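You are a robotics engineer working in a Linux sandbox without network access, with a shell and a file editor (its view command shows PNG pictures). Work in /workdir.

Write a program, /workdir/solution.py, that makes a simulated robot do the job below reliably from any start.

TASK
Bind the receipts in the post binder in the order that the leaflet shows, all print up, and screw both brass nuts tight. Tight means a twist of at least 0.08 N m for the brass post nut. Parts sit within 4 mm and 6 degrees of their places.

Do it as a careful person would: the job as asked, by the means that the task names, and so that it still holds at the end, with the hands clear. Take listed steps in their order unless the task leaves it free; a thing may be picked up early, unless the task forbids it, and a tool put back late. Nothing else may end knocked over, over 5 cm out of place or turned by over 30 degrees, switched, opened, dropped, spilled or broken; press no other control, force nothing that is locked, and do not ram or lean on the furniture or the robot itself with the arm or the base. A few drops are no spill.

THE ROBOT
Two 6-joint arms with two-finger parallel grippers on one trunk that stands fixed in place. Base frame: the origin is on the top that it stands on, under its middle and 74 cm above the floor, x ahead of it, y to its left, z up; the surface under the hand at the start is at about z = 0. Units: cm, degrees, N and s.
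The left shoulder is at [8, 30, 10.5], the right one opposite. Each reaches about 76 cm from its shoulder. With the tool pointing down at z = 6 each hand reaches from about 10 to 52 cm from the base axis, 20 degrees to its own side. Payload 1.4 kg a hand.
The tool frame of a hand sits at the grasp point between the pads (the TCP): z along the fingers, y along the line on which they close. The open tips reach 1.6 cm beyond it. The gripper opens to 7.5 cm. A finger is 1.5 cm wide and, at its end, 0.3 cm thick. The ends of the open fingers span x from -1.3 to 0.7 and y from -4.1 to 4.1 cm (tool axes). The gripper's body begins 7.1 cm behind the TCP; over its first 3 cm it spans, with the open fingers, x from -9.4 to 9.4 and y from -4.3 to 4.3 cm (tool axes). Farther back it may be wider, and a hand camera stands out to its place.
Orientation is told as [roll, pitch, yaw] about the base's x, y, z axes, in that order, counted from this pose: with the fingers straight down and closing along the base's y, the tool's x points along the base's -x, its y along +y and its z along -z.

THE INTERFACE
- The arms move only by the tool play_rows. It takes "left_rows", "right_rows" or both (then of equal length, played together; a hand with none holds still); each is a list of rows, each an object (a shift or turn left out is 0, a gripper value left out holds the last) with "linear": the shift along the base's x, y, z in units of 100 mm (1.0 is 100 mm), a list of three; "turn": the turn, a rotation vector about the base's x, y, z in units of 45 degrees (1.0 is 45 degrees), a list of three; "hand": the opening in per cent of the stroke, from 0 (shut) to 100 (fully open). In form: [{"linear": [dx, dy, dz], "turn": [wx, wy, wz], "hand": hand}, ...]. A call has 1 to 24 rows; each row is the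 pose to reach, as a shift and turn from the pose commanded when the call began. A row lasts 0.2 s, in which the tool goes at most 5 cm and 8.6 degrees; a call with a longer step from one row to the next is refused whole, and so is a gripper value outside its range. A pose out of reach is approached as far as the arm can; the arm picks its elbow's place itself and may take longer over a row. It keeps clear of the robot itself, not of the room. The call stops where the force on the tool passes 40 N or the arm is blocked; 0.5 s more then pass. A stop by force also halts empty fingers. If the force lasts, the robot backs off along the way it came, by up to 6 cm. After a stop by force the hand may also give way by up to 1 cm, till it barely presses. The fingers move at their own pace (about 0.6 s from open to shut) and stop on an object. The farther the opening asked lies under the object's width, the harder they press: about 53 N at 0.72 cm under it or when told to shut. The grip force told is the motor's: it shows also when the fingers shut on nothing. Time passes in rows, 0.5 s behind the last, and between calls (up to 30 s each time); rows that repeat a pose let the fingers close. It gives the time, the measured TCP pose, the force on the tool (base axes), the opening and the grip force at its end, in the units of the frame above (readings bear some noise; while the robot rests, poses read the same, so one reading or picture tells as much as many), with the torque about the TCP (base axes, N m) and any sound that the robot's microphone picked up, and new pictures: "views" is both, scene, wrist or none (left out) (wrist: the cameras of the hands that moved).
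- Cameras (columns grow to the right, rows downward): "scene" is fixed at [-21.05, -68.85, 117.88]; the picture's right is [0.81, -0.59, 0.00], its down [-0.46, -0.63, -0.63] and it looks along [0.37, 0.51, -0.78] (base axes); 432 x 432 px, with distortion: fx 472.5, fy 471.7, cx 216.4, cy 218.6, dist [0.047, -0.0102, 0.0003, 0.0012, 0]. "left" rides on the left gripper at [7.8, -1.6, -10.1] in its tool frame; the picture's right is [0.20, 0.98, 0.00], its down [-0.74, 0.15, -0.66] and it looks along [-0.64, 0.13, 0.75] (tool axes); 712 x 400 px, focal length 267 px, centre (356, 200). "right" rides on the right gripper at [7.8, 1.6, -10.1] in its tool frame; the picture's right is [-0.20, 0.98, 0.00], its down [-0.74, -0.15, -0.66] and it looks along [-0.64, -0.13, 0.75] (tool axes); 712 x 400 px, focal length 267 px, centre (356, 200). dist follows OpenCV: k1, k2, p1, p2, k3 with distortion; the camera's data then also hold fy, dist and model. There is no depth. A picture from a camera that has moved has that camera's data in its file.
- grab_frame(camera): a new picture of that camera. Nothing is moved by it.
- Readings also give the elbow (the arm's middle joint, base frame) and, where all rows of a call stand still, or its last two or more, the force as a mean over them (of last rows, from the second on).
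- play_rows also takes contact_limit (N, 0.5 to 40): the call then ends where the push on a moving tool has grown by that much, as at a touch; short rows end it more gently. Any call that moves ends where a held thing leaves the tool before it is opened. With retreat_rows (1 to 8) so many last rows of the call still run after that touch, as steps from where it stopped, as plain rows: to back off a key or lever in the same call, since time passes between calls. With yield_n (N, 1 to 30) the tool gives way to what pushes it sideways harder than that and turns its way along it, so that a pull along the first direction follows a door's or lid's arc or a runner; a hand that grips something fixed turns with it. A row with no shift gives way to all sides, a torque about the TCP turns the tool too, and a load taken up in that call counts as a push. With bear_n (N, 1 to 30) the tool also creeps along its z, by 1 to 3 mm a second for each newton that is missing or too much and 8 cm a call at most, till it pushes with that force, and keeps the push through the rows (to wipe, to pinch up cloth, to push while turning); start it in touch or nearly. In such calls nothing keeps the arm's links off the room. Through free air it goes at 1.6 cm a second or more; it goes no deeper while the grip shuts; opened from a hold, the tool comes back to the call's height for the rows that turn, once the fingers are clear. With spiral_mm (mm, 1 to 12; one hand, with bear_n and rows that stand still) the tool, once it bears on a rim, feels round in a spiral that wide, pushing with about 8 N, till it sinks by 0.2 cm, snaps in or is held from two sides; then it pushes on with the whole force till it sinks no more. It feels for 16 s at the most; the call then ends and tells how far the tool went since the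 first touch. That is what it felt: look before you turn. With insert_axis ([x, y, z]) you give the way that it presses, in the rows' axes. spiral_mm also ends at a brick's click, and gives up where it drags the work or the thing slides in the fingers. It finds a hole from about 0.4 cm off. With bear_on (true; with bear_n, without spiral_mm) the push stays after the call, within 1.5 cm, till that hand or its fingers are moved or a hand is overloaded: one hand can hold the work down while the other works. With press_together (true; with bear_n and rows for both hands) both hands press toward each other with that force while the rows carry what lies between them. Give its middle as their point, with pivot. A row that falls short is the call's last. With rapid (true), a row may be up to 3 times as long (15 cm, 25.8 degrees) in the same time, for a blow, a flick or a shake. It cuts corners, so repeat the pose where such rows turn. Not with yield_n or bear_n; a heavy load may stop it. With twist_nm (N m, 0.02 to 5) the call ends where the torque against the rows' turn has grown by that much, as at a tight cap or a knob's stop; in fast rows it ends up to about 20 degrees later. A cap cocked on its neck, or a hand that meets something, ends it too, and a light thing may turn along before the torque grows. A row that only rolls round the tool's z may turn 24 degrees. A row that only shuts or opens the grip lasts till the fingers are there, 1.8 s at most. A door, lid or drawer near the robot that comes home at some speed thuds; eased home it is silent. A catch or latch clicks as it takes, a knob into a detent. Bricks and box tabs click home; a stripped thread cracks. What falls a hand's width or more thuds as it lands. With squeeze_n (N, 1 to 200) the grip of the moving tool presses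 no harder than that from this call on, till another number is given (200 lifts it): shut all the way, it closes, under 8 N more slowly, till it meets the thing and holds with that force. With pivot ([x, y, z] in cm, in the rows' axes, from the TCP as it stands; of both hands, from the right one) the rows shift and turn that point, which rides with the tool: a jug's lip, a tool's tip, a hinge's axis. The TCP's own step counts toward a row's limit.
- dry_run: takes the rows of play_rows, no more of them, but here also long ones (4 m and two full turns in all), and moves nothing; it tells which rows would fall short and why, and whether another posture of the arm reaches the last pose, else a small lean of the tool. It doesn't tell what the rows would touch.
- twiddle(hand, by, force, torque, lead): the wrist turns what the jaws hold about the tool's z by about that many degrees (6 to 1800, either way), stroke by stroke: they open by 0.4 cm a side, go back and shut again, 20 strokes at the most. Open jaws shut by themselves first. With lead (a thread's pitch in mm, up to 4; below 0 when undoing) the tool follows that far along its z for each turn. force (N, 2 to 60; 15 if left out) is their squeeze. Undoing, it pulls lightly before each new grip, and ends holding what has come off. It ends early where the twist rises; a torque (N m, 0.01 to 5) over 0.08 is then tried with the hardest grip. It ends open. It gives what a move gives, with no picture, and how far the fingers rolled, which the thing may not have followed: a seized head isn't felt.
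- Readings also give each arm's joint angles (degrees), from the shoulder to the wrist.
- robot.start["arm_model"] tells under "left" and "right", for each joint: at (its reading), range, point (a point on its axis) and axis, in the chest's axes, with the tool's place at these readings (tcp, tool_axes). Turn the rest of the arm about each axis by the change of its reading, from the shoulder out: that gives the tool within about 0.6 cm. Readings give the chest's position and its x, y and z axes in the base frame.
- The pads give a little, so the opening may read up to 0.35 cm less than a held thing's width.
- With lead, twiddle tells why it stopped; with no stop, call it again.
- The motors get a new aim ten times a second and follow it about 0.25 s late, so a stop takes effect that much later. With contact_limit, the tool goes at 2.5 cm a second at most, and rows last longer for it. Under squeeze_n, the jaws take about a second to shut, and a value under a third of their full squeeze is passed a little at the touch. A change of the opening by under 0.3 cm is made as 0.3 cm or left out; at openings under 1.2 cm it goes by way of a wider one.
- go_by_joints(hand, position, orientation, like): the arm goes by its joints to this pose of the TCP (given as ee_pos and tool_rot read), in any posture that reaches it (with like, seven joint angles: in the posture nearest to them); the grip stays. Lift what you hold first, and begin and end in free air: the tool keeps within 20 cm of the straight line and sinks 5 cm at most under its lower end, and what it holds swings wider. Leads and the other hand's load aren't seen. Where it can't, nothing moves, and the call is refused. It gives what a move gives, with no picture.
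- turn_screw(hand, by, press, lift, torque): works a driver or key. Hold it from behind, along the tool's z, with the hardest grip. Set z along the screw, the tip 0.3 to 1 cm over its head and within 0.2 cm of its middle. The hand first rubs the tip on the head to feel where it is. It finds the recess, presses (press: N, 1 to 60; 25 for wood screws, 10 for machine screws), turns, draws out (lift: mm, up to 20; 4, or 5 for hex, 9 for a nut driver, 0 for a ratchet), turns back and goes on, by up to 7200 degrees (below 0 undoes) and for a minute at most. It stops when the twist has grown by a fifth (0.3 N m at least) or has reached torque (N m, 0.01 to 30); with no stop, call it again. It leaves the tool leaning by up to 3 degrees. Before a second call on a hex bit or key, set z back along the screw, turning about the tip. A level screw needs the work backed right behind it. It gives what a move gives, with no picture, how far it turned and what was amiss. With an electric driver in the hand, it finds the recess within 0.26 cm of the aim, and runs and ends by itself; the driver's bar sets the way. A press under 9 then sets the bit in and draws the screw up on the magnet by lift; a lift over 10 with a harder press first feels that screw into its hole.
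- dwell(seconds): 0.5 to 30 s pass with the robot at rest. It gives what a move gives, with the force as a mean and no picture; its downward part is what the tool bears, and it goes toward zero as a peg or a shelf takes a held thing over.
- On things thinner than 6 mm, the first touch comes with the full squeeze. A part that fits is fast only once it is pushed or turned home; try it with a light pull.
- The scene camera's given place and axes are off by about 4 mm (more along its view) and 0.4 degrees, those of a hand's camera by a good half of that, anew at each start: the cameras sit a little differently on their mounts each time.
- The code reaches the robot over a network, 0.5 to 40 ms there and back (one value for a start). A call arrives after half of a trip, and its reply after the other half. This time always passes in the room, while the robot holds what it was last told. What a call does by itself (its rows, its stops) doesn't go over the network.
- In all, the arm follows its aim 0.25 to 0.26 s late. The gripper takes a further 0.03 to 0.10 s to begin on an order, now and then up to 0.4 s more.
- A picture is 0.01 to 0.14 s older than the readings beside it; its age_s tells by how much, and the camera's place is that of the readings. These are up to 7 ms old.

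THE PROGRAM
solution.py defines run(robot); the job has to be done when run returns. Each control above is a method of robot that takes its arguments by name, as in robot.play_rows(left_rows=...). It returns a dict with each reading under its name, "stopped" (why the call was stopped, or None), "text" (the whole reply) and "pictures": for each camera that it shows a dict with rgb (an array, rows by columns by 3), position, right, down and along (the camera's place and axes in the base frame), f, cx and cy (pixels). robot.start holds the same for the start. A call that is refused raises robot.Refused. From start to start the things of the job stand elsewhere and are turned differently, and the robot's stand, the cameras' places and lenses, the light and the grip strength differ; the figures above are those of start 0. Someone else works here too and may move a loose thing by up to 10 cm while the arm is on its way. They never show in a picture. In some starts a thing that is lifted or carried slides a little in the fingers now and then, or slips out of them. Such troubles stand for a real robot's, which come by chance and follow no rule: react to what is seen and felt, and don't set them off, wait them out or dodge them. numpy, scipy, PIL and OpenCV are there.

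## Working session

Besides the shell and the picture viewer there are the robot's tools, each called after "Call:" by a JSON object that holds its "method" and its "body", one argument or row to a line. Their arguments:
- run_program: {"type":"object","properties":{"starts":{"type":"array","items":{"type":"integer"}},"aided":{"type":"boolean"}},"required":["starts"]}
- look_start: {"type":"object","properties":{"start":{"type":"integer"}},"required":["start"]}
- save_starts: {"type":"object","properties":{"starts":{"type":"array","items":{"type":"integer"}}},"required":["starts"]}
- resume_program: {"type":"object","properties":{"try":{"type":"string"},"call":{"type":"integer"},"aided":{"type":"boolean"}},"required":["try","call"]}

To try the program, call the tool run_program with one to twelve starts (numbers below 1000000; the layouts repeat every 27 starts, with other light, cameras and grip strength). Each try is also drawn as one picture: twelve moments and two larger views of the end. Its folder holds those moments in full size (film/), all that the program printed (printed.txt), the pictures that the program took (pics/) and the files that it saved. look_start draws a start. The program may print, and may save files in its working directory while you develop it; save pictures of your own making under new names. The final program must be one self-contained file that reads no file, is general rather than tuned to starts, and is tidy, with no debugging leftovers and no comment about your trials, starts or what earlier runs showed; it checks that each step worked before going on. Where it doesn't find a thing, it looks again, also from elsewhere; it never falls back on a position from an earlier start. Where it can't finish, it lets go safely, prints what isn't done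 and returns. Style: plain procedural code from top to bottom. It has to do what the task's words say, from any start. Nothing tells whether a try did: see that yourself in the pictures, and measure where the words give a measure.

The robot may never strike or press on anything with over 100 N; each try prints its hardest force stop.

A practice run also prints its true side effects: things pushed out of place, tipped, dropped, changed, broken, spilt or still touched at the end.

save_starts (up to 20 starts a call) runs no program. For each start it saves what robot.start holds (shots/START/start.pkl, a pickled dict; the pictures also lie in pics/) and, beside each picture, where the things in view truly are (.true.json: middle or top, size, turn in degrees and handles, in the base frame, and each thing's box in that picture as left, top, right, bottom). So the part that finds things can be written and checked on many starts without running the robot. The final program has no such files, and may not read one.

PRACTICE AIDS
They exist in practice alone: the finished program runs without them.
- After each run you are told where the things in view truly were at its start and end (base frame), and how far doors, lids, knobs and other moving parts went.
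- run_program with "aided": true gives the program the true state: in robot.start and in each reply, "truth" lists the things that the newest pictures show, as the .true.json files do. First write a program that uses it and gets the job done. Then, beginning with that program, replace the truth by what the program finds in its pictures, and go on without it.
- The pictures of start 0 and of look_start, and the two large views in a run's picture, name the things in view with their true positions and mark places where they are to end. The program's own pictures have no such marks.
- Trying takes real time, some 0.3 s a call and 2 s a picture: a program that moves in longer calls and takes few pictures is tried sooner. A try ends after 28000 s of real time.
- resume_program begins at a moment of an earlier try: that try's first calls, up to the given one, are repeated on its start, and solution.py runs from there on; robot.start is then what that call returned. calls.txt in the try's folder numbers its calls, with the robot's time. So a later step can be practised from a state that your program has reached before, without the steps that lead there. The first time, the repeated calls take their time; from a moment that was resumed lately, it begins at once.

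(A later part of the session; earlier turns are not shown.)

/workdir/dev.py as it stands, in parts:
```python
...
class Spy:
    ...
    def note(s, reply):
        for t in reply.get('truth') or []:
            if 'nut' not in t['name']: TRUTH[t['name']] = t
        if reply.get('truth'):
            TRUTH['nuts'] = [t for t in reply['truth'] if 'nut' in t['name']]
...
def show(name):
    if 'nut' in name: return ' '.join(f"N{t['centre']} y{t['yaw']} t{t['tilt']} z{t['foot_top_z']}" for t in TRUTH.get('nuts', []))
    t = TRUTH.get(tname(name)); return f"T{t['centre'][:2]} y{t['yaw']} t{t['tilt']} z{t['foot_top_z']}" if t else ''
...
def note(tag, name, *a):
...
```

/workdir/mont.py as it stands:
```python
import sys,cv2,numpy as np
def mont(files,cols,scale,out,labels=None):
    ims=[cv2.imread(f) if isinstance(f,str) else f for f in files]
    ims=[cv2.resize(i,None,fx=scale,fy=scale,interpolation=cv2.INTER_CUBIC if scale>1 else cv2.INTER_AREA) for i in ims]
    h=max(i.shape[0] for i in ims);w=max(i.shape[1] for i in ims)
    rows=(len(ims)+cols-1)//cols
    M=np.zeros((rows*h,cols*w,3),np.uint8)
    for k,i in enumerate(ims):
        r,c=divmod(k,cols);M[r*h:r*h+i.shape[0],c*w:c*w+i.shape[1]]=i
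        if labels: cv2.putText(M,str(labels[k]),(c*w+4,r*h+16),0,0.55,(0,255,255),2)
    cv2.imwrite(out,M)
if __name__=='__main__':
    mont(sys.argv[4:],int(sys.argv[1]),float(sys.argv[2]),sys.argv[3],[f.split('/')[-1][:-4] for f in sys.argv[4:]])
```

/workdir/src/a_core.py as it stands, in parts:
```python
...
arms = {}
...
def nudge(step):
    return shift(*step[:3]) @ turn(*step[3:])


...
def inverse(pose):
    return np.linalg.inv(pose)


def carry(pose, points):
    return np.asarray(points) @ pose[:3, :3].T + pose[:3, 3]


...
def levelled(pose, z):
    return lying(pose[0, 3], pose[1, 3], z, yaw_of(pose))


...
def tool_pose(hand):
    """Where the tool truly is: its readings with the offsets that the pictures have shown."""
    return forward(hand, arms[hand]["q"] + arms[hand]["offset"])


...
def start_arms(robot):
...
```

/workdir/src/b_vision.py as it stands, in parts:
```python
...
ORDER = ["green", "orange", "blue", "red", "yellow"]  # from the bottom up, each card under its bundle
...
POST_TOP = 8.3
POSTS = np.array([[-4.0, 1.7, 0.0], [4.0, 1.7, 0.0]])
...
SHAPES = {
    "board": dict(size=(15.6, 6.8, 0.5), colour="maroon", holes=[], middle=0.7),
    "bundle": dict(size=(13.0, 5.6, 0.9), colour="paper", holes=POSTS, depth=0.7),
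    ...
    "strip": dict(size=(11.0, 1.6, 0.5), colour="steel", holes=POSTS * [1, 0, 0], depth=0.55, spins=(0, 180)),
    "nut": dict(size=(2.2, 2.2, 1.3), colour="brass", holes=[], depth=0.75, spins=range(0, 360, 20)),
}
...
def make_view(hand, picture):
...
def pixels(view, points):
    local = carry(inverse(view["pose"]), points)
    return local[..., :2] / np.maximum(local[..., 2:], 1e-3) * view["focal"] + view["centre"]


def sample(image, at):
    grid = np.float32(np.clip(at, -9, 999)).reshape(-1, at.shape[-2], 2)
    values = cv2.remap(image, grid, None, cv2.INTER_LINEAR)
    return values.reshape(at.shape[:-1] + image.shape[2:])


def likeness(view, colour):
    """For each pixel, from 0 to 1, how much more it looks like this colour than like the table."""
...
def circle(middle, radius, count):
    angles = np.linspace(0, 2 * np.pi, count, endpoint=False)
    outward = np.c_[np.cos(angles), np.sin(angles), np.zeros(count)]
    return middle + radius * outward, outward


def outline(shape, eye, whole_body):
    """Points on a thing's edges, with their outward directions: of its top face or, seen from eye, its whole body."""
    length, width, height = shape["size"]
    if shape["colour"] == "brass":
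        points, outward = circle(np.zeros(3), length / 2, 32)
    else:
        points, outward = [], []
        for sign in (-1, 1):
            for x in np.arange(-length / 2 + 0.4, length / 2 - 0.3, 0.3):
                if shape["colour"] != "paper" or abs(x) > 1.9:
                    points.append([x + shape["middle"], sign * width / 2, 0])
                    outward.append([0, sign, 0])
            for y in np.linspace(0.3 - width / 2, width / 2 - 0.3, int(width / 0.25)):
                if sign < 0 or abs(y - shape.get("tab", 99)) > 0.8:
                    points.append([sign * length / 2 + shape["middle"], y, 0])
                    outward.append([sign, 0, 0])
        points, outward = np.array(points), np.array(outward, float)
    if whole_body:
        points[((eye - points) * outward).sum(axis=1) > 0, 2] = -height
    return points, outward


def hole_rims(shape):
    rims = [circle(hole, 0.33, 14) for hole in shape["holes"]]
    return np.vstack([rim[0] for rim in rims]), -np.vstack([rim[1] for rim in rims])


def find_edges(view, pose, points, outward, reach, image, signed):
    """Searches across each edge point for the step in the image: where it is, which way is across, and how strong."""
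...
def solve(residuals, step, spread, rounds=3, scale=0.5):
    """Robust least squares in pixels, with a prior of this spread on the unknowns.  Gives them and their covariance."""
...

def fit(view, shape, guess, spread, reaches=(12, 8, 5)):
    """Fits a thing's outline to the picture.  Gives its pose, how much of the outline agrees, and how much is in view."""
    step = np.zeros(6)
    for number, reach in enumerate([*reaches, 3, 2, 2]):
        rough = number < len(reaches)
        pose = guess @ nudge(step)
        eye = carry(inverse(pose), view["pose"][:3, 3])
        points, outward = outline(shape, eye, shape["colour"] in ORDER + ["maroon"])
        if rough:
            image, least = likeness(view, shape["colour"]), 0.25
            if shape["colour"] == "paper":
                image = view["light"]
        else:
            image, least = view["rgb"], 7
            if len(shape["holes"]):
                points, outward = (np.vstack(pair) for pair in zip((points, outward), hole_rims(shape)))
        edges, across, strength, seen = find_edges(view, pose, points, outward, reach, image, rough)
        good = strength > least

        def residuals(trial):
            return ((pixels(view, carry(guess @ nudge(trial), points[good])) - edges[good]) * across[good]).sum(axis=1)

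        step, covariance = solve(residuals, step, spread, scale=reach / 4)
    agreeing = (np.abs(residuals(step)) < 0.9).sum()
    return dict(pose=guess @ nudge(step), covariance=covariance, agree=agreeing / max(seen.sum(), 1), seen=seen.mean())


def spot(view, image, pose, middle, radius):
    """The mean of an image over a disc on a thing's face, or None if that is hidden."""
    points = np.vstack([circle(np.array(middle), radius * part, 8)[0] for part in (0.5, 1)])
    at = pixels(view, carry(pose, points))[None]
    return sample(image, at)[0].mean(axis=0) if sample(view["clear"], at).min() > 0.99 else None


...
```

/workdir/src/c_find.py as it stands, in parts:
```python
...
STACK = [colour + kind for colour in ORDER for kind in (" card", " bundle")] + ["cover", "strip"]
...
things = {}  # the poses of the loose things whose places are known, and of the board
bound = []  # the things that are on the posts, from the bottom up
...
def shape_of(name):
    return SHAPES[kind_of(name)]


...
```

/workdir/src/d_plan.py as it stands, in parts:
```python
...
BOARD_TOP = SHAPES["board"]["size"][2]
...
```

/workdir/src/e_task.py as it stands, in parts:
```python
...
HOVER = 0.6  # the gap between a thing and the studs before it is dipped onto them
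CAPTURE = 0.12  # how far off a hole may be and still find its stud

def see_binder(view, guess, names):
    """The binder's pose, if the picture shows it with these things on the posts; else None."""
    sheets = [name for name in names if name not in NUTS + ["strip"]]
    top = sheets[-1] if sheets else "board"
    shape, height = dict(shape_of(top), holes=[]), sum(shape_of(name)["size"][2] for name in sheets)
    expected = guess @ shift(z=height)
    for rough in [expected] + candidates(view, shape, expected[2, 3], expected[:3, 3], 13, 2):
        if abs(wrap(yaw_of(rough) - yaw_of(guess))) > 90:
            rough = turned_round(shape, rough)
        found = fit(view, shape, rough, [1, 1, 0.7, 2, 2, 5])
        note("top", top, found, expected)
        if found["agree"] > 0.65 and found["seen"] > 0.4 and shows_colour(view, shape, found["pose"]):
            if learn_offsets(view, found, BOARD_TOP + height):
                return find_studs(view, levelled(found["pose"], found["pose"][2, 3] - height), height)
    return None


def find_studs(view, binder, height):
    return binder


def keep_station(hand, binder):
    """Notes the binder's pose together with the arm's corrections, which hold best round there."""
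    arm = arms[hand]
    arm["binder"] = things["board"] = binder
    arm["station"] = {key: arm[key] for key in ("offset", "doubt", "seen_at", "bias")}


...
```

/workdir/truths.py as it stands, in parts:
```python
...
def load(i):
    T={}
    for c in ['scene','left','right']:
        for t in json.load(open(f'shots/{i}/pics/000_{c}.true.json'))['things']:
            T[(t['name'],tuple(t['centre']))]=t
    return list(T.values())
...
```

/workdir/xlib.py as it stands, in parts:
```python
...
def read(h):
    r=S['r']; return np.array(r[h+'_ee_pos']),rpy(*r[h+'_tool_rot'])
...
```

```bash
cd /workdir; cut -c1-220 runs/016_start0/notes.txt
```

```text
[60 114s] surveyed 24 [] 90 s cpu 14
[60 114s] orange card [46.27 32.44  1.5 ] [ 0.    0.   -8.12] T[47.6, 31.4] y-11.0 t0 z[1.3, 1.5]
[60 114s] red card [45.04 23.94  1.5 ] [ 0.    0.   -8.11] T[46.0, 23.0] y-11.0 t0 z[1.3, 1.5]
[60 114s] green bundle [ 38.48 -38.63   0.9 ] [ 0.    0.   36.64] T[39.1, -38.7] y35.0 t0 z[0.0, 0.9]
[60 114s] yellow bundle [ 40.59 -14.73   0.9 ] [ 0.    0.   11.74] T[41.6, -14.4] y10.0 t0 z[0.0, 0.9]
[60 114s] first nut [ 35.86 -26.17   1.3 ] [ 0.  0. -0.] N[45.6, -24.4, 0.7] y-151.0 t0 z[0.0, 1.3] N[37.8, -26.4, 0.7] y-145.0 t0 z[0.0, 1.3]
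[60 114s] board [33.31  3.    0.5 ] [  0.    0.  -89.2] T[32.5, 2.4] y-90.0 t0 z[0.0, 8.3]
[60 114s] green card [22.04 39.92  1.5 ] [ 0.    0.   10.72] T[24.2, 39.5] y9.0 t0 z[1.3, 1.5]
[60 114s] blue card [25.4  22.83  1.5 ] [ 0.    0.   10.92] T[26.8, 22.5] y9.0 t0 z[1.3, 1.5]
[60 114s] yellow card [23.77 31.31  1.5 ] [ 0.    0.   11.01] T[25.5, 31.0] y9.0 t0 z[1.3, 1.5]
[60 114s] red bundle [17.66  0.64  0.9 ] [  0.     0.   -53.82] T[17.6, 0.3] y-56.0 t0 z[0.0, 0.9]
[60 114s] orange bundle [ 20.56 -25.04   0.9 ] [ 0.    0.   25.03] T[22.5, -25.1] y23.0 t0 z[0.0, 0.9]
[60 114s] strip [46.99 -2.86  1.8 ] [ 0.    0.   64.04] T[49.0, -3.0] y-117.0 t0 z[1.3, 1.8]
[60 114s] second nut [ 43.72 -23.95   1.3 ] [ 0.  0. -0.] N[45.6, -24.4, 0.7] y-151.0 t0 z[0.0, 1.3] N[37.8, -26.4, 0.7] y-145.0 t0 z[0.0, 1.3]
[60 114s] cover [48.01 41.91  1.8 ] [  0.     0.   -10.14] T[48.5, 40.0] y-11.0 t0 z[1.3, 1.8]
[60 114s] blue bundle [ 60.75 -26.62   0.9 ] [  0.     0.   104.21] T[61.9, -27.4] y103.0 t0 z[0.0, 0.9]
[60 114s] left [ 0.   -0.58  0.51  1.99  2.9  -1.07]
[60 114s] right [ 0.   -0.06  1.38  1.78 -1.77 -0.01]
[61 114s] dry 0 10 27 False left hand would fall short: row 1 (row 1: the arm would meet the robot's body; short by 12.5 cm and 44.0 degrees; no clear posture reaches the last pose from here; it does with the tool turned
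[62 114s] dry 0 12 30 False left hand would fall short: row 1 (row 1: the arm would meet the robot's body; short by 12.6 cm and 43.0 degrees; no clear posture reaches the last pose from here; it does with the tool turned
[63 114s] dry 0 14 34 False left hand would fall short: row 1 (row 1: the arm would meet the robot's body; short by 12.3 cm and 40.0 degrees; no clear posture reaches the last pose from here; it does with the tool turned
[64 114s] dry 0 16 35 False left hand would fall short: row 1 (row 1: the arm would meet the robot's body; short by 11.2 cm and 36.0 degrees; no clear posture reaches the last pose from here; it does with the tool turned
[65 114s] dry 0 18 36 True every row is in reach
[66 114s] dry -10 10 28 False left hand would fall short: row 1 (row 1: the arm would meet the robot's body; short by 11.8 cm and 42.0 degrees; no clear posture reaches the last pose from here; it does with the tool turn
[67 114s] dry -10 12 29 False left hand would fall short: row 1 (row 1: the arm would meet the robot's body; short by 11.3 cm and 39.0 degrees; no clear posture reaches the last pose from here; it does with the tool turn
[68 114s] dry -10 14 29 False left hand would fall short: row 1 (row 1: the arm would meet the robot's body; short by 9.9 cm and 33.0 degrees; no clear posture reaches the last pose from here; it does with the tool turne
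[69 114s] dry -10 16 29 True every row is in reach
[70 114s] dry -10 18 29 True every row is in reach
[71 114s] dry 10 10 22 False left hand would fall short: row 1 (row 1: the arm would meet the robot's body; short by 13.6 cm and 48.0 degrees; no clear posture reaches the last pose from here)
[72 114s] dry 10 12 25 False left hand would fall short: row 1 (row 1: the arm would meet the robot's body; short by 13.6 cm and 47.0 degrees; no clear posture reaches the last pose from here; it does with the tool turne
[73 114s] dry 10 14 27 False left hand would fall short: row 1 (row 1: the arm would meet the robot's body; short by 13.7 cm and 46.0 degrees; no clear posture reaches the last pose from here; it does with the tool turne
[74 114s] dry 10 16 30 False left hand would fall short: row 1 (row 1: the arm would meet the robot's body; short by 13.3 cm and 43.0 degrees; no clear posture reaches the last pose from here; it does with the tool turne
[75 114s] dry 10 18 34 False left hand would fall short: row 1 (row 1: the arm would meet the robot's body; short by 12.7 cm and 40.0 degrees; no clear posture reaches the last pose from here; it does with the tool turne
[75 114s] == plan green card left straight lean 0 along -0 [-0.   0.   0.2] [0. 0. 0.] from [22.04 39.92  1.5 ] [ 0.    0.   10.72]
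[80 126s] top board ag 0.88 seen 0.77 d [-0.65 -1.24  0.42] [0.2  1.4  0.89] T[32.5, 2.4] y-90.0 t0 z[0.0, 8.3] 
[83 130s] top board ag 0.86 seen 0.82 d [-0.14 -0.07  0.06] [0.04 0.56 0.01] T[32.5, 2.4] y-90.0 t0 z[0.0, 8.3] 
[91 147s] held green card ag 0.93 seen 0.74 d [-0.07  0.08  0.03] [ 0.18 -0.02 -0.12] T[32.3, 2.2] y-90.0 t1 z[10.7, 11.1] 
[95 156s] dip [-0.05  0.06 -0.02  0.06] gap 0.49 sunk 0.99
[96 158s] dip on green card 1.05
[98 160s] held green card ag 0.97 seen 0.74 d [ 0.    0.   -0.01] [ 0.18 -0.35 -0.01] T[32.5, 2.3] y-89.0 t1 z[9.3, 9.7] 
[101 166s] dip [ 0.05 -0.06  0.04 -0.06] gap 0.65 sunk 1.15
[102 168s] dip on green card 2.21
[103 170s] lowered [-0.13  0.11  0.  ] F [7.3, -6.4, 2.1] T [0.03, 0.03, -0.07] w 5.5 g 53.2
[106 173s] top green card ag 0.97 seen 0.95 d [-0.2  -0.19  0.05] [-0.03 -0.25 -0.12] T[32.4, 2.4] y-90.0 t0 z[0.7, 0.9] T[32.5, 2.4] y-90.0 t0 z[0.0, 8.3]
[106 173s] == relay green bundle right straight lean 0 along -0 [ 38.  -39.    0.9] [  -0.   -0. -120.] from [ 38.48 -38.63   0.9 ] [ 0.    0.   36.64]
[119 203s] == plan green bundle right flip lean 8 along 0 [0.  0.  1.1] [ 0.  0. -0.] from [ 38.  -39.    0.9] [  -0.   -0. -120.]
[123 215s] top green card ag 0.97 seen 0.81 d [-0.38 -0.62  0.45] [-0.05  0.68  0.02] T[32.4, 2.4] y-90.0 t0 z[0.7, 0.9] T[32.5, 2.4] y-90.0 t0 z[0.0, 8.3]
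[126 219s] top green card ag 0.95 seen 0.81 d [ 0.08 -0.03 -0.02] [-0.4   0.44 -0.07] T[32.4, 2.4] y-90.0 t0 z[0.7, 0.9] T[32.5, 2.4] y-90.0 t0 z[0.0, 8.3]
[134 236s] held green bundle ag 0.85 seen 0.86 d [0.28 0.04 0.08] [-0.05  0.97  0.61] T[32.3, 3.4] y-89.0 t1 z[10.6, 11.6] 
[137 242s] dip [0.04 0.07 0.02 0.07] gap 0.55 sunk 0.16
[139 244s] held green bundle ag 0.83 seen 0.86 d [-0.   -0.01  0.01] [ 0.23  0.38 -0.04] T[32.5, 3.5] y-90.0 t1 z[8.8, 9.9] 
[141 248s] dip [ 0.02 -0.    0.   -0.  ] gap 0.61 sunk 0.15
[143 250s] held green bundle ag 0.83 seen 0.86 d [-0.01  0.   -0.  ] [ 0.07  0.76 -0.01] T[32.5, 3.4] y-90.0 t0 z[8.4, 9.4] 
[145 255s] dip [-0.11  0.03 -0.13  0.03] gap 0.67 sunk 0.11
[147 256s] held green bundle ag 0.85 seen 0.86 d [-0.  0. -0.] [ 0.    0.17 -0.01] T[32.3, 3.4] y-90.0 t1 z[8.7, 9.8] 
[149 261s] dip [ 0.07 -0.05  0.1  -0.05] gap 0.62 sunk 0.12
[151 262s] held green bundle ag 0.85 seen 0.86 d [-0.   -0.    0.01] [0.03 0.42 0.01] T[32.5, 3.3] y-90.0 t1 z[8.8, 9.8] 
[157 277s] dip [-0.04 -0.16 -0.05 -0.16] gap 0.65 sunk 1.15
[158 279s] dip on green bundle 1.43
[159 281s] lowered [-0.15 -0.26  0.56] F [6.3, 6.8, 3.8] T [0.03, 0.07, 0.14] w 5.5 g 52.9
[162 284s] top green bundle ag 0.96 seen 0.73 d [ 0.14 -0.1   0.11] [-0.32  0.22 -0.26] T[32.4, 3.0] y-90.0 t0 z[0.9, 1.8] T[32.5, 2.5] y-90.0 t0 z[0.0, 8.3]
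[162 284s] == plan orange card left straight lean 8 along -0 [0.  0.  1.3] [ 0.  0. -0.] from [46.27 32.44  1.5 ] [ 0.    0.   -8.12]
[168 300s] top green bundle ag 0.95 seen 0.78 d [0.19 0.14 0.06] [ 0.03 -0.7  -0.52] T[32.4, 3.0] y-90.0 t0 z[0.9, 1.8] T[32.5, 2.5] y-90.0 t0 z[0.0, 8.3]
[176 316s] held orange card ag 0.93 seen 0.75 d [-0.08 -0.07  0.02] [-0.22  0.05 -0.11] T[32.1, 2.4] y-90.0 t1 z[10.4, 10.8] 
[181 328s] dip [-0.07  0.01 -0.09  0.01] gap 0.46 sunk 1.06
[182 329s] dip on orange card 1.16
[184 331s] held orange card ag 0.94 seen 0.75 d [-0.   -0.    0.01] [-0.03  0.   -0.01] T[32.5, 2.3] y-90.0 t2 z[9.2, 9.8] 
[186 335s] dip [ 0.12 -0.05  0.11 -0.05] gap 0.64 sunk 0.93
[187 337s] dip on orange card 2.08
[188 339s] lowered [-0.03  0.07 -0.11] F [6.7, -7.4, 1.4] T [0.0, 0.07, -0.05] w 5.5 g 53.4
[191 342s] top orange card ag 0.97 seen 0.79 d [-0.12 -0.09  0.11] [-0.03 -0.29 -0.02] T[32.4, 2.4] y-90.0 t0 z[1.8, 2.0] T[32.5, 2.5] y-90.0 t0 z[0.0, 8.3]
[191 342s] == relay orange bundle right straight lean -10 along 2 [ 20.  -27.    0.9] [  0.   0. 120.] from [ 20.56 -25.04   0.9 ] [ 0.    0.   25.03]
[203 370s] == plan orange bundle right flip lean 8 along 0 [0.  0.  2.2] [ 0.  0. -0.] from [ 20.  -27.    0.9] [  0.   0. 120.]
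[206 376s] top orange card ag 0.94 seen 0.84 d [-0.1   0.09 -0.05] [-0.33  0.15 -0.19] T[32.4, 2.4] y-90.0 t0 z[1.8, 2.0] T[32.5, 2.5] y-90.0 t0 z[0.0, 8.3]
[216 398s] held orange bundle ag 0.85 seen 0.86 d [0.32 0.12 0.12] [0.29 0.84 0.33] T[32.4, 3.2] y-90.0 t1 z[10.7, 11.7] 
[218 403s] dip [0.01 0.07 0.01 0.07] gap 0.81 sunk 0.20
[220 404s] held orange bundle ag 0.85 seen 0.86 d [-0.01  0.    0.  ] [ 0.1   0.71 -0.06] T[32.4, 3.4] y-91.0 t1 z[8.8, 9.8] 
[222 409s] dip [-0.03 -0.05 -0.03 -0.05] gap 0.62 sunk 0.23
[224 411s] held orange bundle ag 0.87 seen 0.86 d [-0.  0. -0.] [ 0.01  0.23 -0.01] T[32.4, 3.2] y-91.0 t1 z[8.8, 9.8] 
[226 415s] dip [0.16 0.01 0.14 0.01] gap 0.49 sunk 0.18
[228 417s] held orange bundle ag 0.86 seen 0.86 d [-0. -0. -0.] [ 0.13  0.22 -0.01] T[32.6, 3.3] y-91.0 t1 z[8.9, 9.8] 
[230 421s] dip [-0.01  0.02  0.    0.02] gap 0.55 sunk 0.20
[232 423s] held orange bundle ag 0.88 seen 0.86 d [-0.01 -0.    0.  ] [ 0.1   0.51 -0.03] T[32.4, 3.3] y-90.0 t1 z[8.7, 9.8] 
[236 432s] dip [-0.12  0.04 -0.11  0.04] gap 0.61 sunk 0.24
[238 434s] held orange bundle ag 0.88 seen 0.86 d [-0.01  0.    0.  ] [ 0.11  0.93 -0.03] T[32.3, 3.3] y-91.0 t1 z[8.7, 9.8] 
[241 441s] dip [ 0.09 -0.21  0.08 -0.21] gap 0.38 sunk 0.80
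[242 442s] dip on orange bundle 1.75
[243 444s] lowered [-0.1  -0.25  0.03] F [6.8, 8.0, 2.9] T [0.08, 0.04, 0.13] w 5.5 g 53.6
[246 447s] top orange bundle ag 0.97 seen 0.76 d [ 0.04 -0.09  0.02] [-0.43 -0.01 -0.28] T[32.5, 3.0] y-91.0 t0 z[2.0, 2.9] T[32.5, 2.5] y-90.0 t0 z[0.0, 8.3]
[246 447s] end 441 s cpu 19
```

```bash
cd /workdir
cat > dv.py <<'E'
import importlib.util,pickle,sys,glob,json,numpy as np,cv2,types,time,os
np.set_printoptions(precision=2,suppress=True,linewidth=200)
S=types.ModuleType('S')
exec(compile(''.join(open(f).read() for f in sorted(glob.glob('/workdir/src/[a-y]_*.py'))),'sol','exec'),S.__dict__)
S.note=lambda *a:None
from mont import mont
def dots(im,view,P,col=(255,255,0),sc=1,o=(0,0)):
    for u in S.pixels(view,P):
        if abs(u).max()<2000: cv2.circle(im,tuple(np.int32(((u-o+.5)*sc-.5)*8)),5,col,-1,cv2.LINE_AA,3)
def draw(im,view,shape,pose,col=(255,255,0),sc=1,o=(0,0)):
    p,_=S.outline(shape,S.carry(S.inverse(pose),view['pose'][:3,3]),False)
    if len(shape['holes']): p=np.vstack([p,S.hole_rims(shape)[0]])
    dots(im,view,S.carry(pose,p),col,sc,o)
def bgr(view): return np.uint8(np.clip(view['rgb'][...,::-1],0,255)).copy()
def crop(v,x0,y0,x1,y1,sc): return cv2.resize(v['raw'][y0:y1,x0:x1,::-1],None,fx=sc,fy=sc,interpolation=cv2.INTER_CUBIC)
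def views_of(run,want=lambda e:True):
    d=glob.glob(f'/workdir/runs/{run}*')[0]
    L=pickle.load(open(d+'/log.pkl','rb'))
    fs=sorted((f for f in glob.glob(d+'/pics/*.png') if not os.path.basename(f).startswith('000')),key=lambda f:int(os.path.basename(f).split('_')[0]))
    S.start_arms(types.SimpleNamespace(start=pickle.load(open('/workdir/shots/0/start.pkl','rb'))))
    for e,f in zip(L,fs[len(fs)-len(L):] if len(fs)>=len(L) else fs):
        if not want(e): continue
        a=S.arms[e['hand']];a.update({k:e[k] for k in('q','offset','doubt','width','holds','grasped')})
        S.things.clear();S.things.update(e['things']);S.bound[:]=e['bound']
        pic=json.load(open(f[:-4]+'.json'));pic['rgb']=cv2.imread(f)[...,::-1]
        v=S.make_view(e['hand'],pic);v['log']=e;v['raw']=pic['rgb'];v['file']=f
        yield v
E
cat > t9.py <<'E'
from dv import *
ims=[]
for v in views_of('016',lambda e:e['n'] in(91,134,216,220,83,162,168,206)):
    e=v['log'];h=e['hand'];im=crop(v,240,0,490,290,1.9)
    if e['holds']:
        sh=S.shape_of(e['holds']);g=S.tool_pose(h)@e['grasped'];f=S.fit(v,sh,g,[1,.3,.5,2,4,2]);draw(im,v,sh,f['pose'],(0,0,255),1.9,(240,0));draw(im,v,sh,g,(0,255,0),1.9,(240,0))
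    ims.append(im)
mont(ims,4,1,'v/a.png')
E
python3 t9.py
```

```text
(no output)
```

View /workdir/v/a.png

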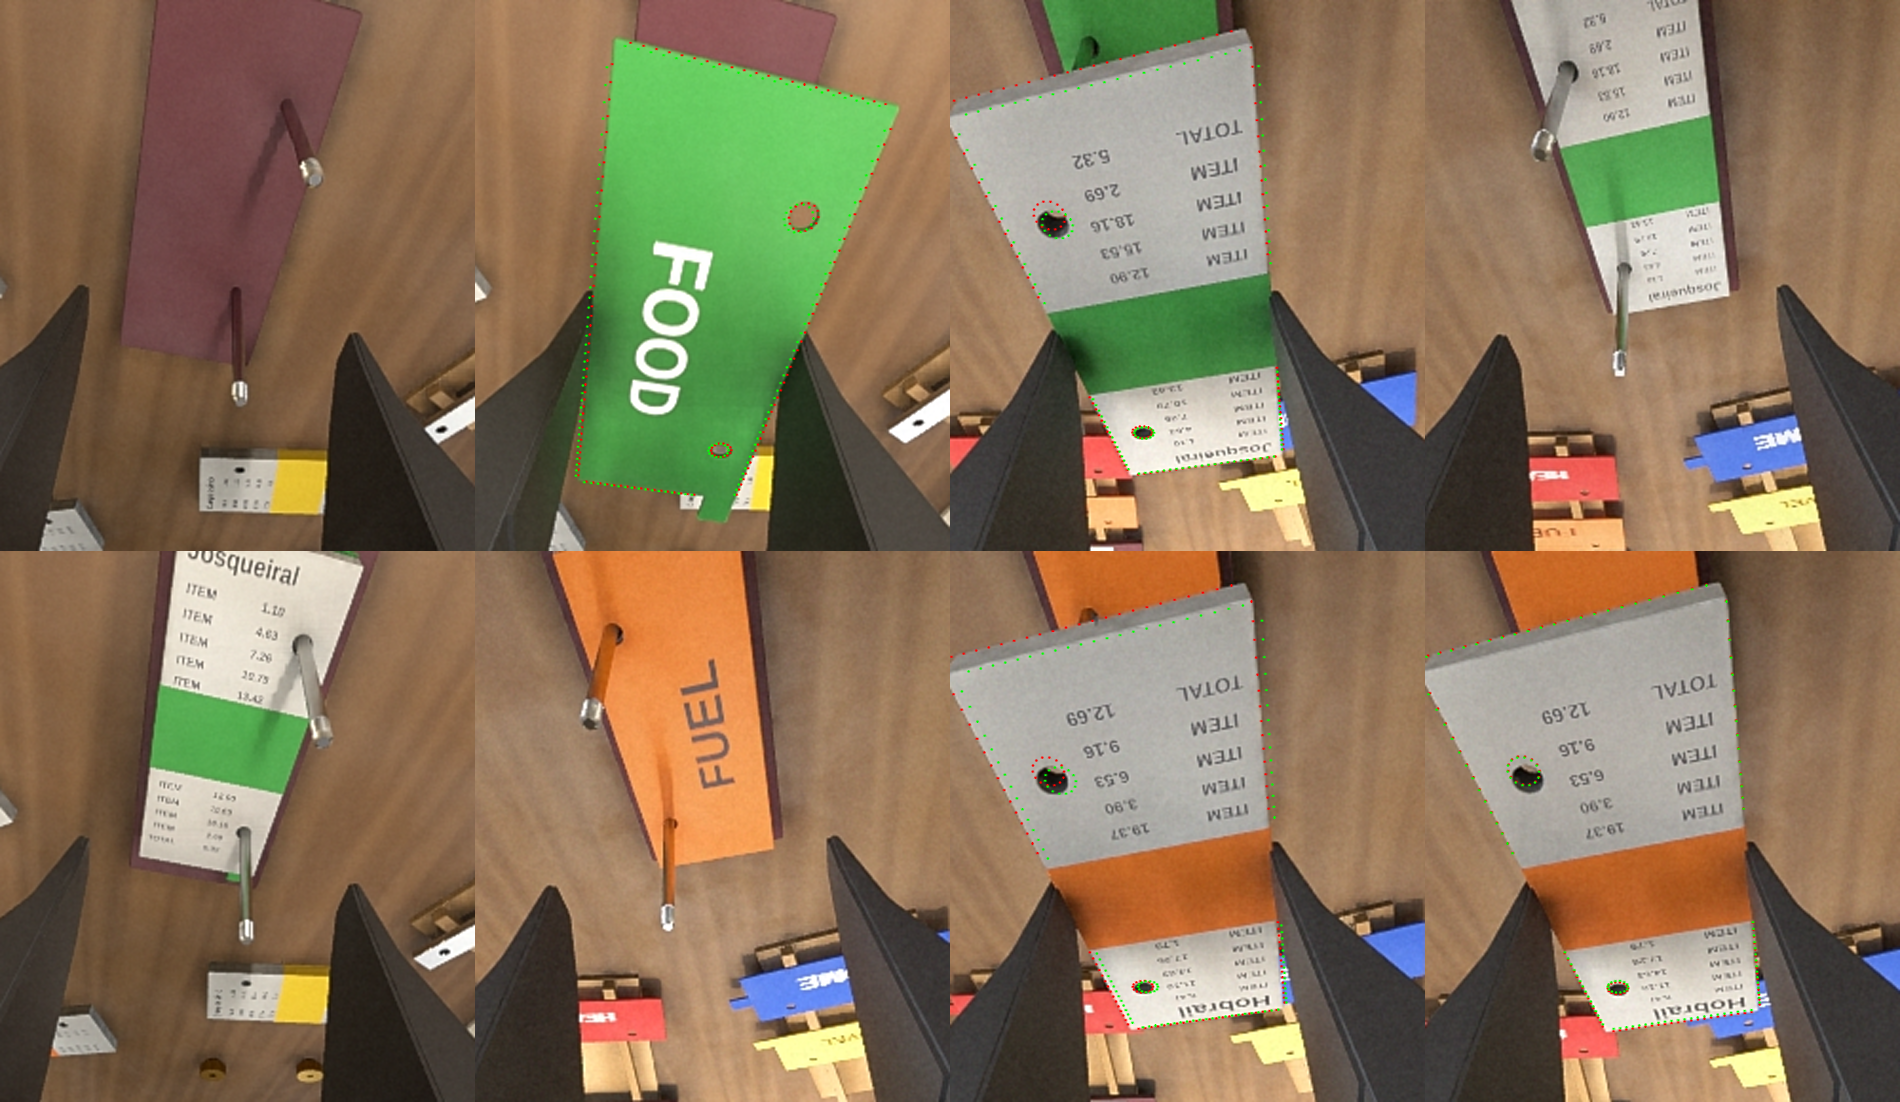

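```bash
cd /workdir; python3 - <<'E'
s=open('src/b_vision.py').read()
s=s.replace('"board": dict(size=(15.6, 6.8, 0.5)','"board": dict(size=(15.6, 6.8, 0.7)')
i=s.index('    if whole_body:');j=s.index('def hole_rims')
s=s[:i]+'''    faces_eye = ((eye - points) * outward).sum(axis=1) > 0
    lower = points - [0, 0, shape.get("side", height)] * faces_eye[:, None]
    if edges == "both":
        apart = faces_eye & (np.linalg.norm(np.cross(points - eye, lower - eye), axis=1) > 0.011 * ((points - eye) ** 2).sum(axis=1))
        return np.vstack([points, lower[apart]]), np.vstack([outward, outward[apart]])
    return lower if edges == "body" else points, outward


'''+s[j:]
s=s.replace('''def outline(shape, eye, whole_body):
    """Points on a thing's edges, with their outward directions: of its top face or, seen from eye, its whole body."""''','''def outline(shape, eye, edges):
    """Points on a thing's edges, with their outward directions: of its "face", of its whole "body" as seen from eye, or "both"."""''')
s=s.replace('colour="brass", holes=[], depth=0.75,','colour="brass", holes=[], depth=0.75, side=0.8,')
i=s.index('def fit(view');j=s.index('def spot(')
s=s[:i]+'''def fit_edges(view, shape, guess, spread, reaches, rough_edges, fine_edges):
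    step = np.zeros(6)
    for number, reach in enumerate([*reaches, 3, 2, 2]):
        rough = number < len(reaches)
        pose = guess @ nudge(step)
        points, outward = outline(shape, carry(inverse(pose), view["pose"][:3, 3]), rough_edges if rough else fine_edges)
        if rough:
            image, least = view["light"] if shape["colour"] == "paper" else likeness(view, shape["colour"]), 0.25
        else:
            image, least = view["rgb"], 7
            if len(shape["holes"]):
                points, outward = (np.vstack(pair) for pair in zip((points, outward), hole_rims(shape)))
        edges, across, strength, seen = find_edges(view, pose, points, outward, reach, image, rough)
        good = strength > least

        def residuals(trial):
            return ((pixels(view, carry(guess @ nudge(trial), points[good])) - edges[good]) * across[good]).sum(axis=1)

        step, covariance = solve(residuals, step, spread, scale=reach / 4)
    agreeing = (np.abs(residuals(step)) < 0.9).sum()
    return dict(pose=guess @ nudge(step), covariance=covariance, agree=agreeing / max(seen.sum(), 1), seen=seen.mean())


def fit(view, shape, guess, spread, reaches=(12, 8, 5)):
    """Fits a thing's outline to the picture.  Gives its pose, how much of the outline agrees, and how much is in view."""
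    if shape["colour"] in ORDER + ["maroon"]:
        return fit_edges(view, shape, guess, spread, reaches, "body", "body")
    fits = [fit_edges(view, shape, guess, spread, reaches, edges, "both") for edges in ("face", "body")]
    return max(fits, key=lambda found: found["agree"])


'''+s[j:]
open('src/b_vision.py','w').write(s)
E
sed -i "s/view\['pose'\]\[:3,3\]),False)/view['pose'][:3,3]),'both')/" dv.py
cat > t9.py <<'E'
from dv import *
ims=[]
for v in views_of('016',lambda e:e['tag'] in('see_held','pick')):
    e=v['log'];h=e['hand']
    if e['holds'] and e['n'] in(134,139,216,220):
        sh=S.shape_of(e['holds']);g=S.tool_pose(h)@e['grasped'];f=S.fit(v,sh,g,[1,.3,.5,2,4,2]);print(e['n'],f['agree'],(S.inverse(g)@f['pose'])[:3,3])
for v in views_of('016',lambda e:e['tag'] in('measure_binder','bind') and e['binder'] is not None):
    e=v['log'];names=e['bound']+[S.STACK[len(e['bound'])]]*(e['tag']=='bind')
    b=S.see_binder(v,S.levelled(e['binder'],.7),names)
    if b is None: print('none',e['n']);continue
    for p in S.POSTS:
        c=np.int32(S.pixels(v,S.carry(b,p+[0,0,7.1])));x0,y0=c-14;im=crop(v,x0,y0,x0+28,y0+28,8)
        for z,r in((7.6,.22),(6.7,.3)): dots(im,v,S.carry(b,S.circle(p+[0,0,z],r,24)[0]),(0,255,0),8,(x0,y0))
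        ims.append(im)
mont(ims,8,1,'v/a.png')
E
python3 t9.py
```

```text
134 0.9854014598540146 [0.04 0.06 0.01]
139 0.9854014598540146 [-0.24  0.02 -0.07]
216 0.9854014598540146 [0.07 0.15 0.05]
220 0.9854014598540146 [-0.24  0.03 -0.07]
```

View /workdir/v/a.png

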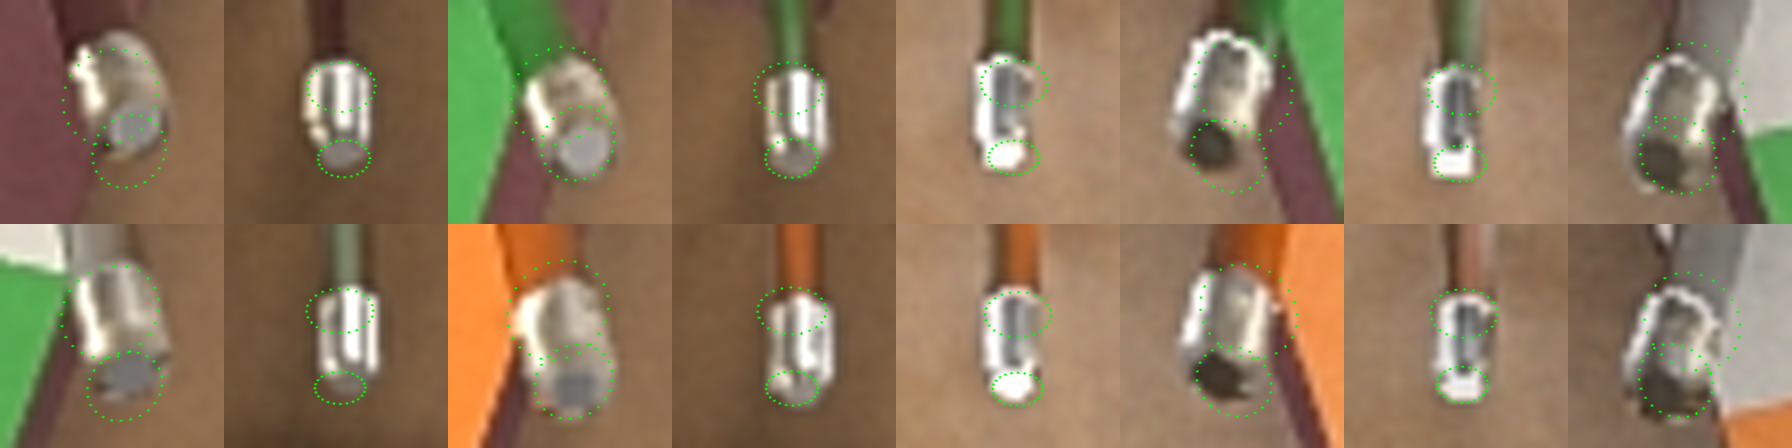

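```bash
cd /workdir; python3 - <<'E'
s=open('src/e_task.py').read()
i=s.index('def find_studs');j=s.index('def keep_station')
s=s[:i]+'''def find_stud(view, binder, post):
    """By how many pixels a stud's outline lies off its expected place, and how plainly it shows there."""
    rings = [circle(post + [0, 0, POST_TOP - BOARD_TOP - below], radius, 24)[0] for below, radius in STUD]
    at = pixels(view, carry(binder, np.vstack(rings)))
    across = circle(np.zeros(3), 1, 360)[1][:, :2]
    border = at[(across @ at.T).argmax(axis=1)]
    lengths = np.cumsum(np.linalg.norm(border - np.roll(border, 1, axis=0), axis=1))
    even = np.linspace(lengths[0], lengths[-1], 36, endpoint=False)
    border, across = (np.stack([np.interp(even, lengths, column) for column in values.T], axis=1) for values in (border, across))
    steps = np.arange(-6, 6.1, 0.25)
    shifts = np.array([(u, v) for u in steps for v in steps])
    inside, outside, beyond = (sample(view["rgb"], shifts[:, None] + border + k * across) for k in (-1.0, 1.0, 2.4))
    contrast = np.tanh(np.linalg.norm(inside - outside, axis=2) / 70) - 0.6 * np.tanh(np.linalg.norm(outside - beyond, axis=2) / 70)
    score = contrast.mean(axis=1) * sample(view["clear"], border[None]).min()
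    return shifts[score.argmax()], score.max()


def find_studs(view, binder, studs):
    """The binder's pose made exact by these studs, or None if they do not show."""
    middles = POSTS[studs] + [0, 0, POST_TOP - BOARD_TOP - 0.4]
    shifts, scores = zip(*(find_stud(view, binder, post) for post in POSTS[studs]))
    seen = (pixels(view, carry(binder, middles)) + shifts).ravel()
    step = solve(lambda trial: 2 * (pixels(view, carry(binder @ nudge(trial), middles)).ravel() - seen), np.zeros(6),
                 [0.2, 0.2, 0.1, 0.01, 0.01, 1.0], scale=5)[0]
    note("studs", "", np.ravel(shifts), np.array(scores), step[[0, 1, 2, 5]])
    return binder @ nudge(step) if min(scores) > 0.15 else None


'''+s[j:]
s=s.replace('found["pose"][2, 3] - height), height)','found["pose"][2, 3] - height), [0, 1])')
s=s.replace('CAPTURE = 0.12','STUD = [(0.85, 0.25), (0.1, 0.25), (0.0, 0.17)]  # a stud\'s radius at depths below its tip\nCAPTURE = 0.12')
open('src/e_task.py','w').write(s)
E
cat > t9.py <<'E'
from dv import *
ims=[];S.note=lambda t,n,*a: print(t,*a) if t=='studs' else None
lo,hi=(int(sys.argv[2]),int(sys.argv[3])) if len(sys.argv)>2 else (0,9999)
for v in views_of(sys.argv[1],lambda e:e['tag'] in('measure_binder','bind') and e['binder'] is not None and lo<=e['n']<=hi):
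    e=v['log'];names=e['bound']+[(S.STACK+S.NUTS)[len(e['bound'])]]*(e['tag']=='bind')
    b=S.see_binder(v,S.levelled(e['binder'],.7),names)
    if b is None: print('none',e['n']);b=e['binder']
    for p in S.POSTS:
        c=np.int32(S.pixels(v,S.carry(b,p+[0,0,7.1])));x0,y0=np.maximum(c-14,0);im=crop(v,x0,y0,x0+28,y0+28,5)
        P=S.carry(b,np.vstack([S.circle(p+[0,0,7.6-d],r,24)[0] for d,r in S.STUD]));k=cv2.convexHull(np.float32(S.pixels(v,P)),returnPoints=False)[::2,0]
        dots(im,v,P[k],(0,0,255),5,(x0,y0))
        ims.append(im)
mont(ims,10,1,'v/a.png')
E
python3 t9.py 016
```

```text
studs [ 0.   -4.25 -0.5  -1.25] [0.67 0.71] [-0.21 -0.08  0.07  0.02]
studs [ 0.75 -0.5   0.75  0.  ] [0.66 0.74] [-0.03  0.03  0.02  0.13]
studs [-1.75 -1.25 -2.   -2.5 ] [0.7  0.67] [ 0.12  0.07 -0.02 -0.25]
studs [-1.25 -0.5  -2.25 -0.25] [0.67 0.61] [ 0.03  0.09 -0.03  0.17]
studs [ 0.5  -2.25  0.75 -1.5 ] [0.5  0.76] [-0.09  0.01 -0.05  0.21]
studs [0.   0.5  1.   0.25] [0.62 0.79] [ 0.04  0.04 -0.01  0.43]
studs [-1.   -1.5  -2.25 -1.5 ] [0.7  0.64] [ 0.08  0.08 -0.07  0.29]
studs [ 0.   -0.5  -1.75  0.25] [0.64 0.54] [ 0.02  0.05 -0.04  0.64]
```

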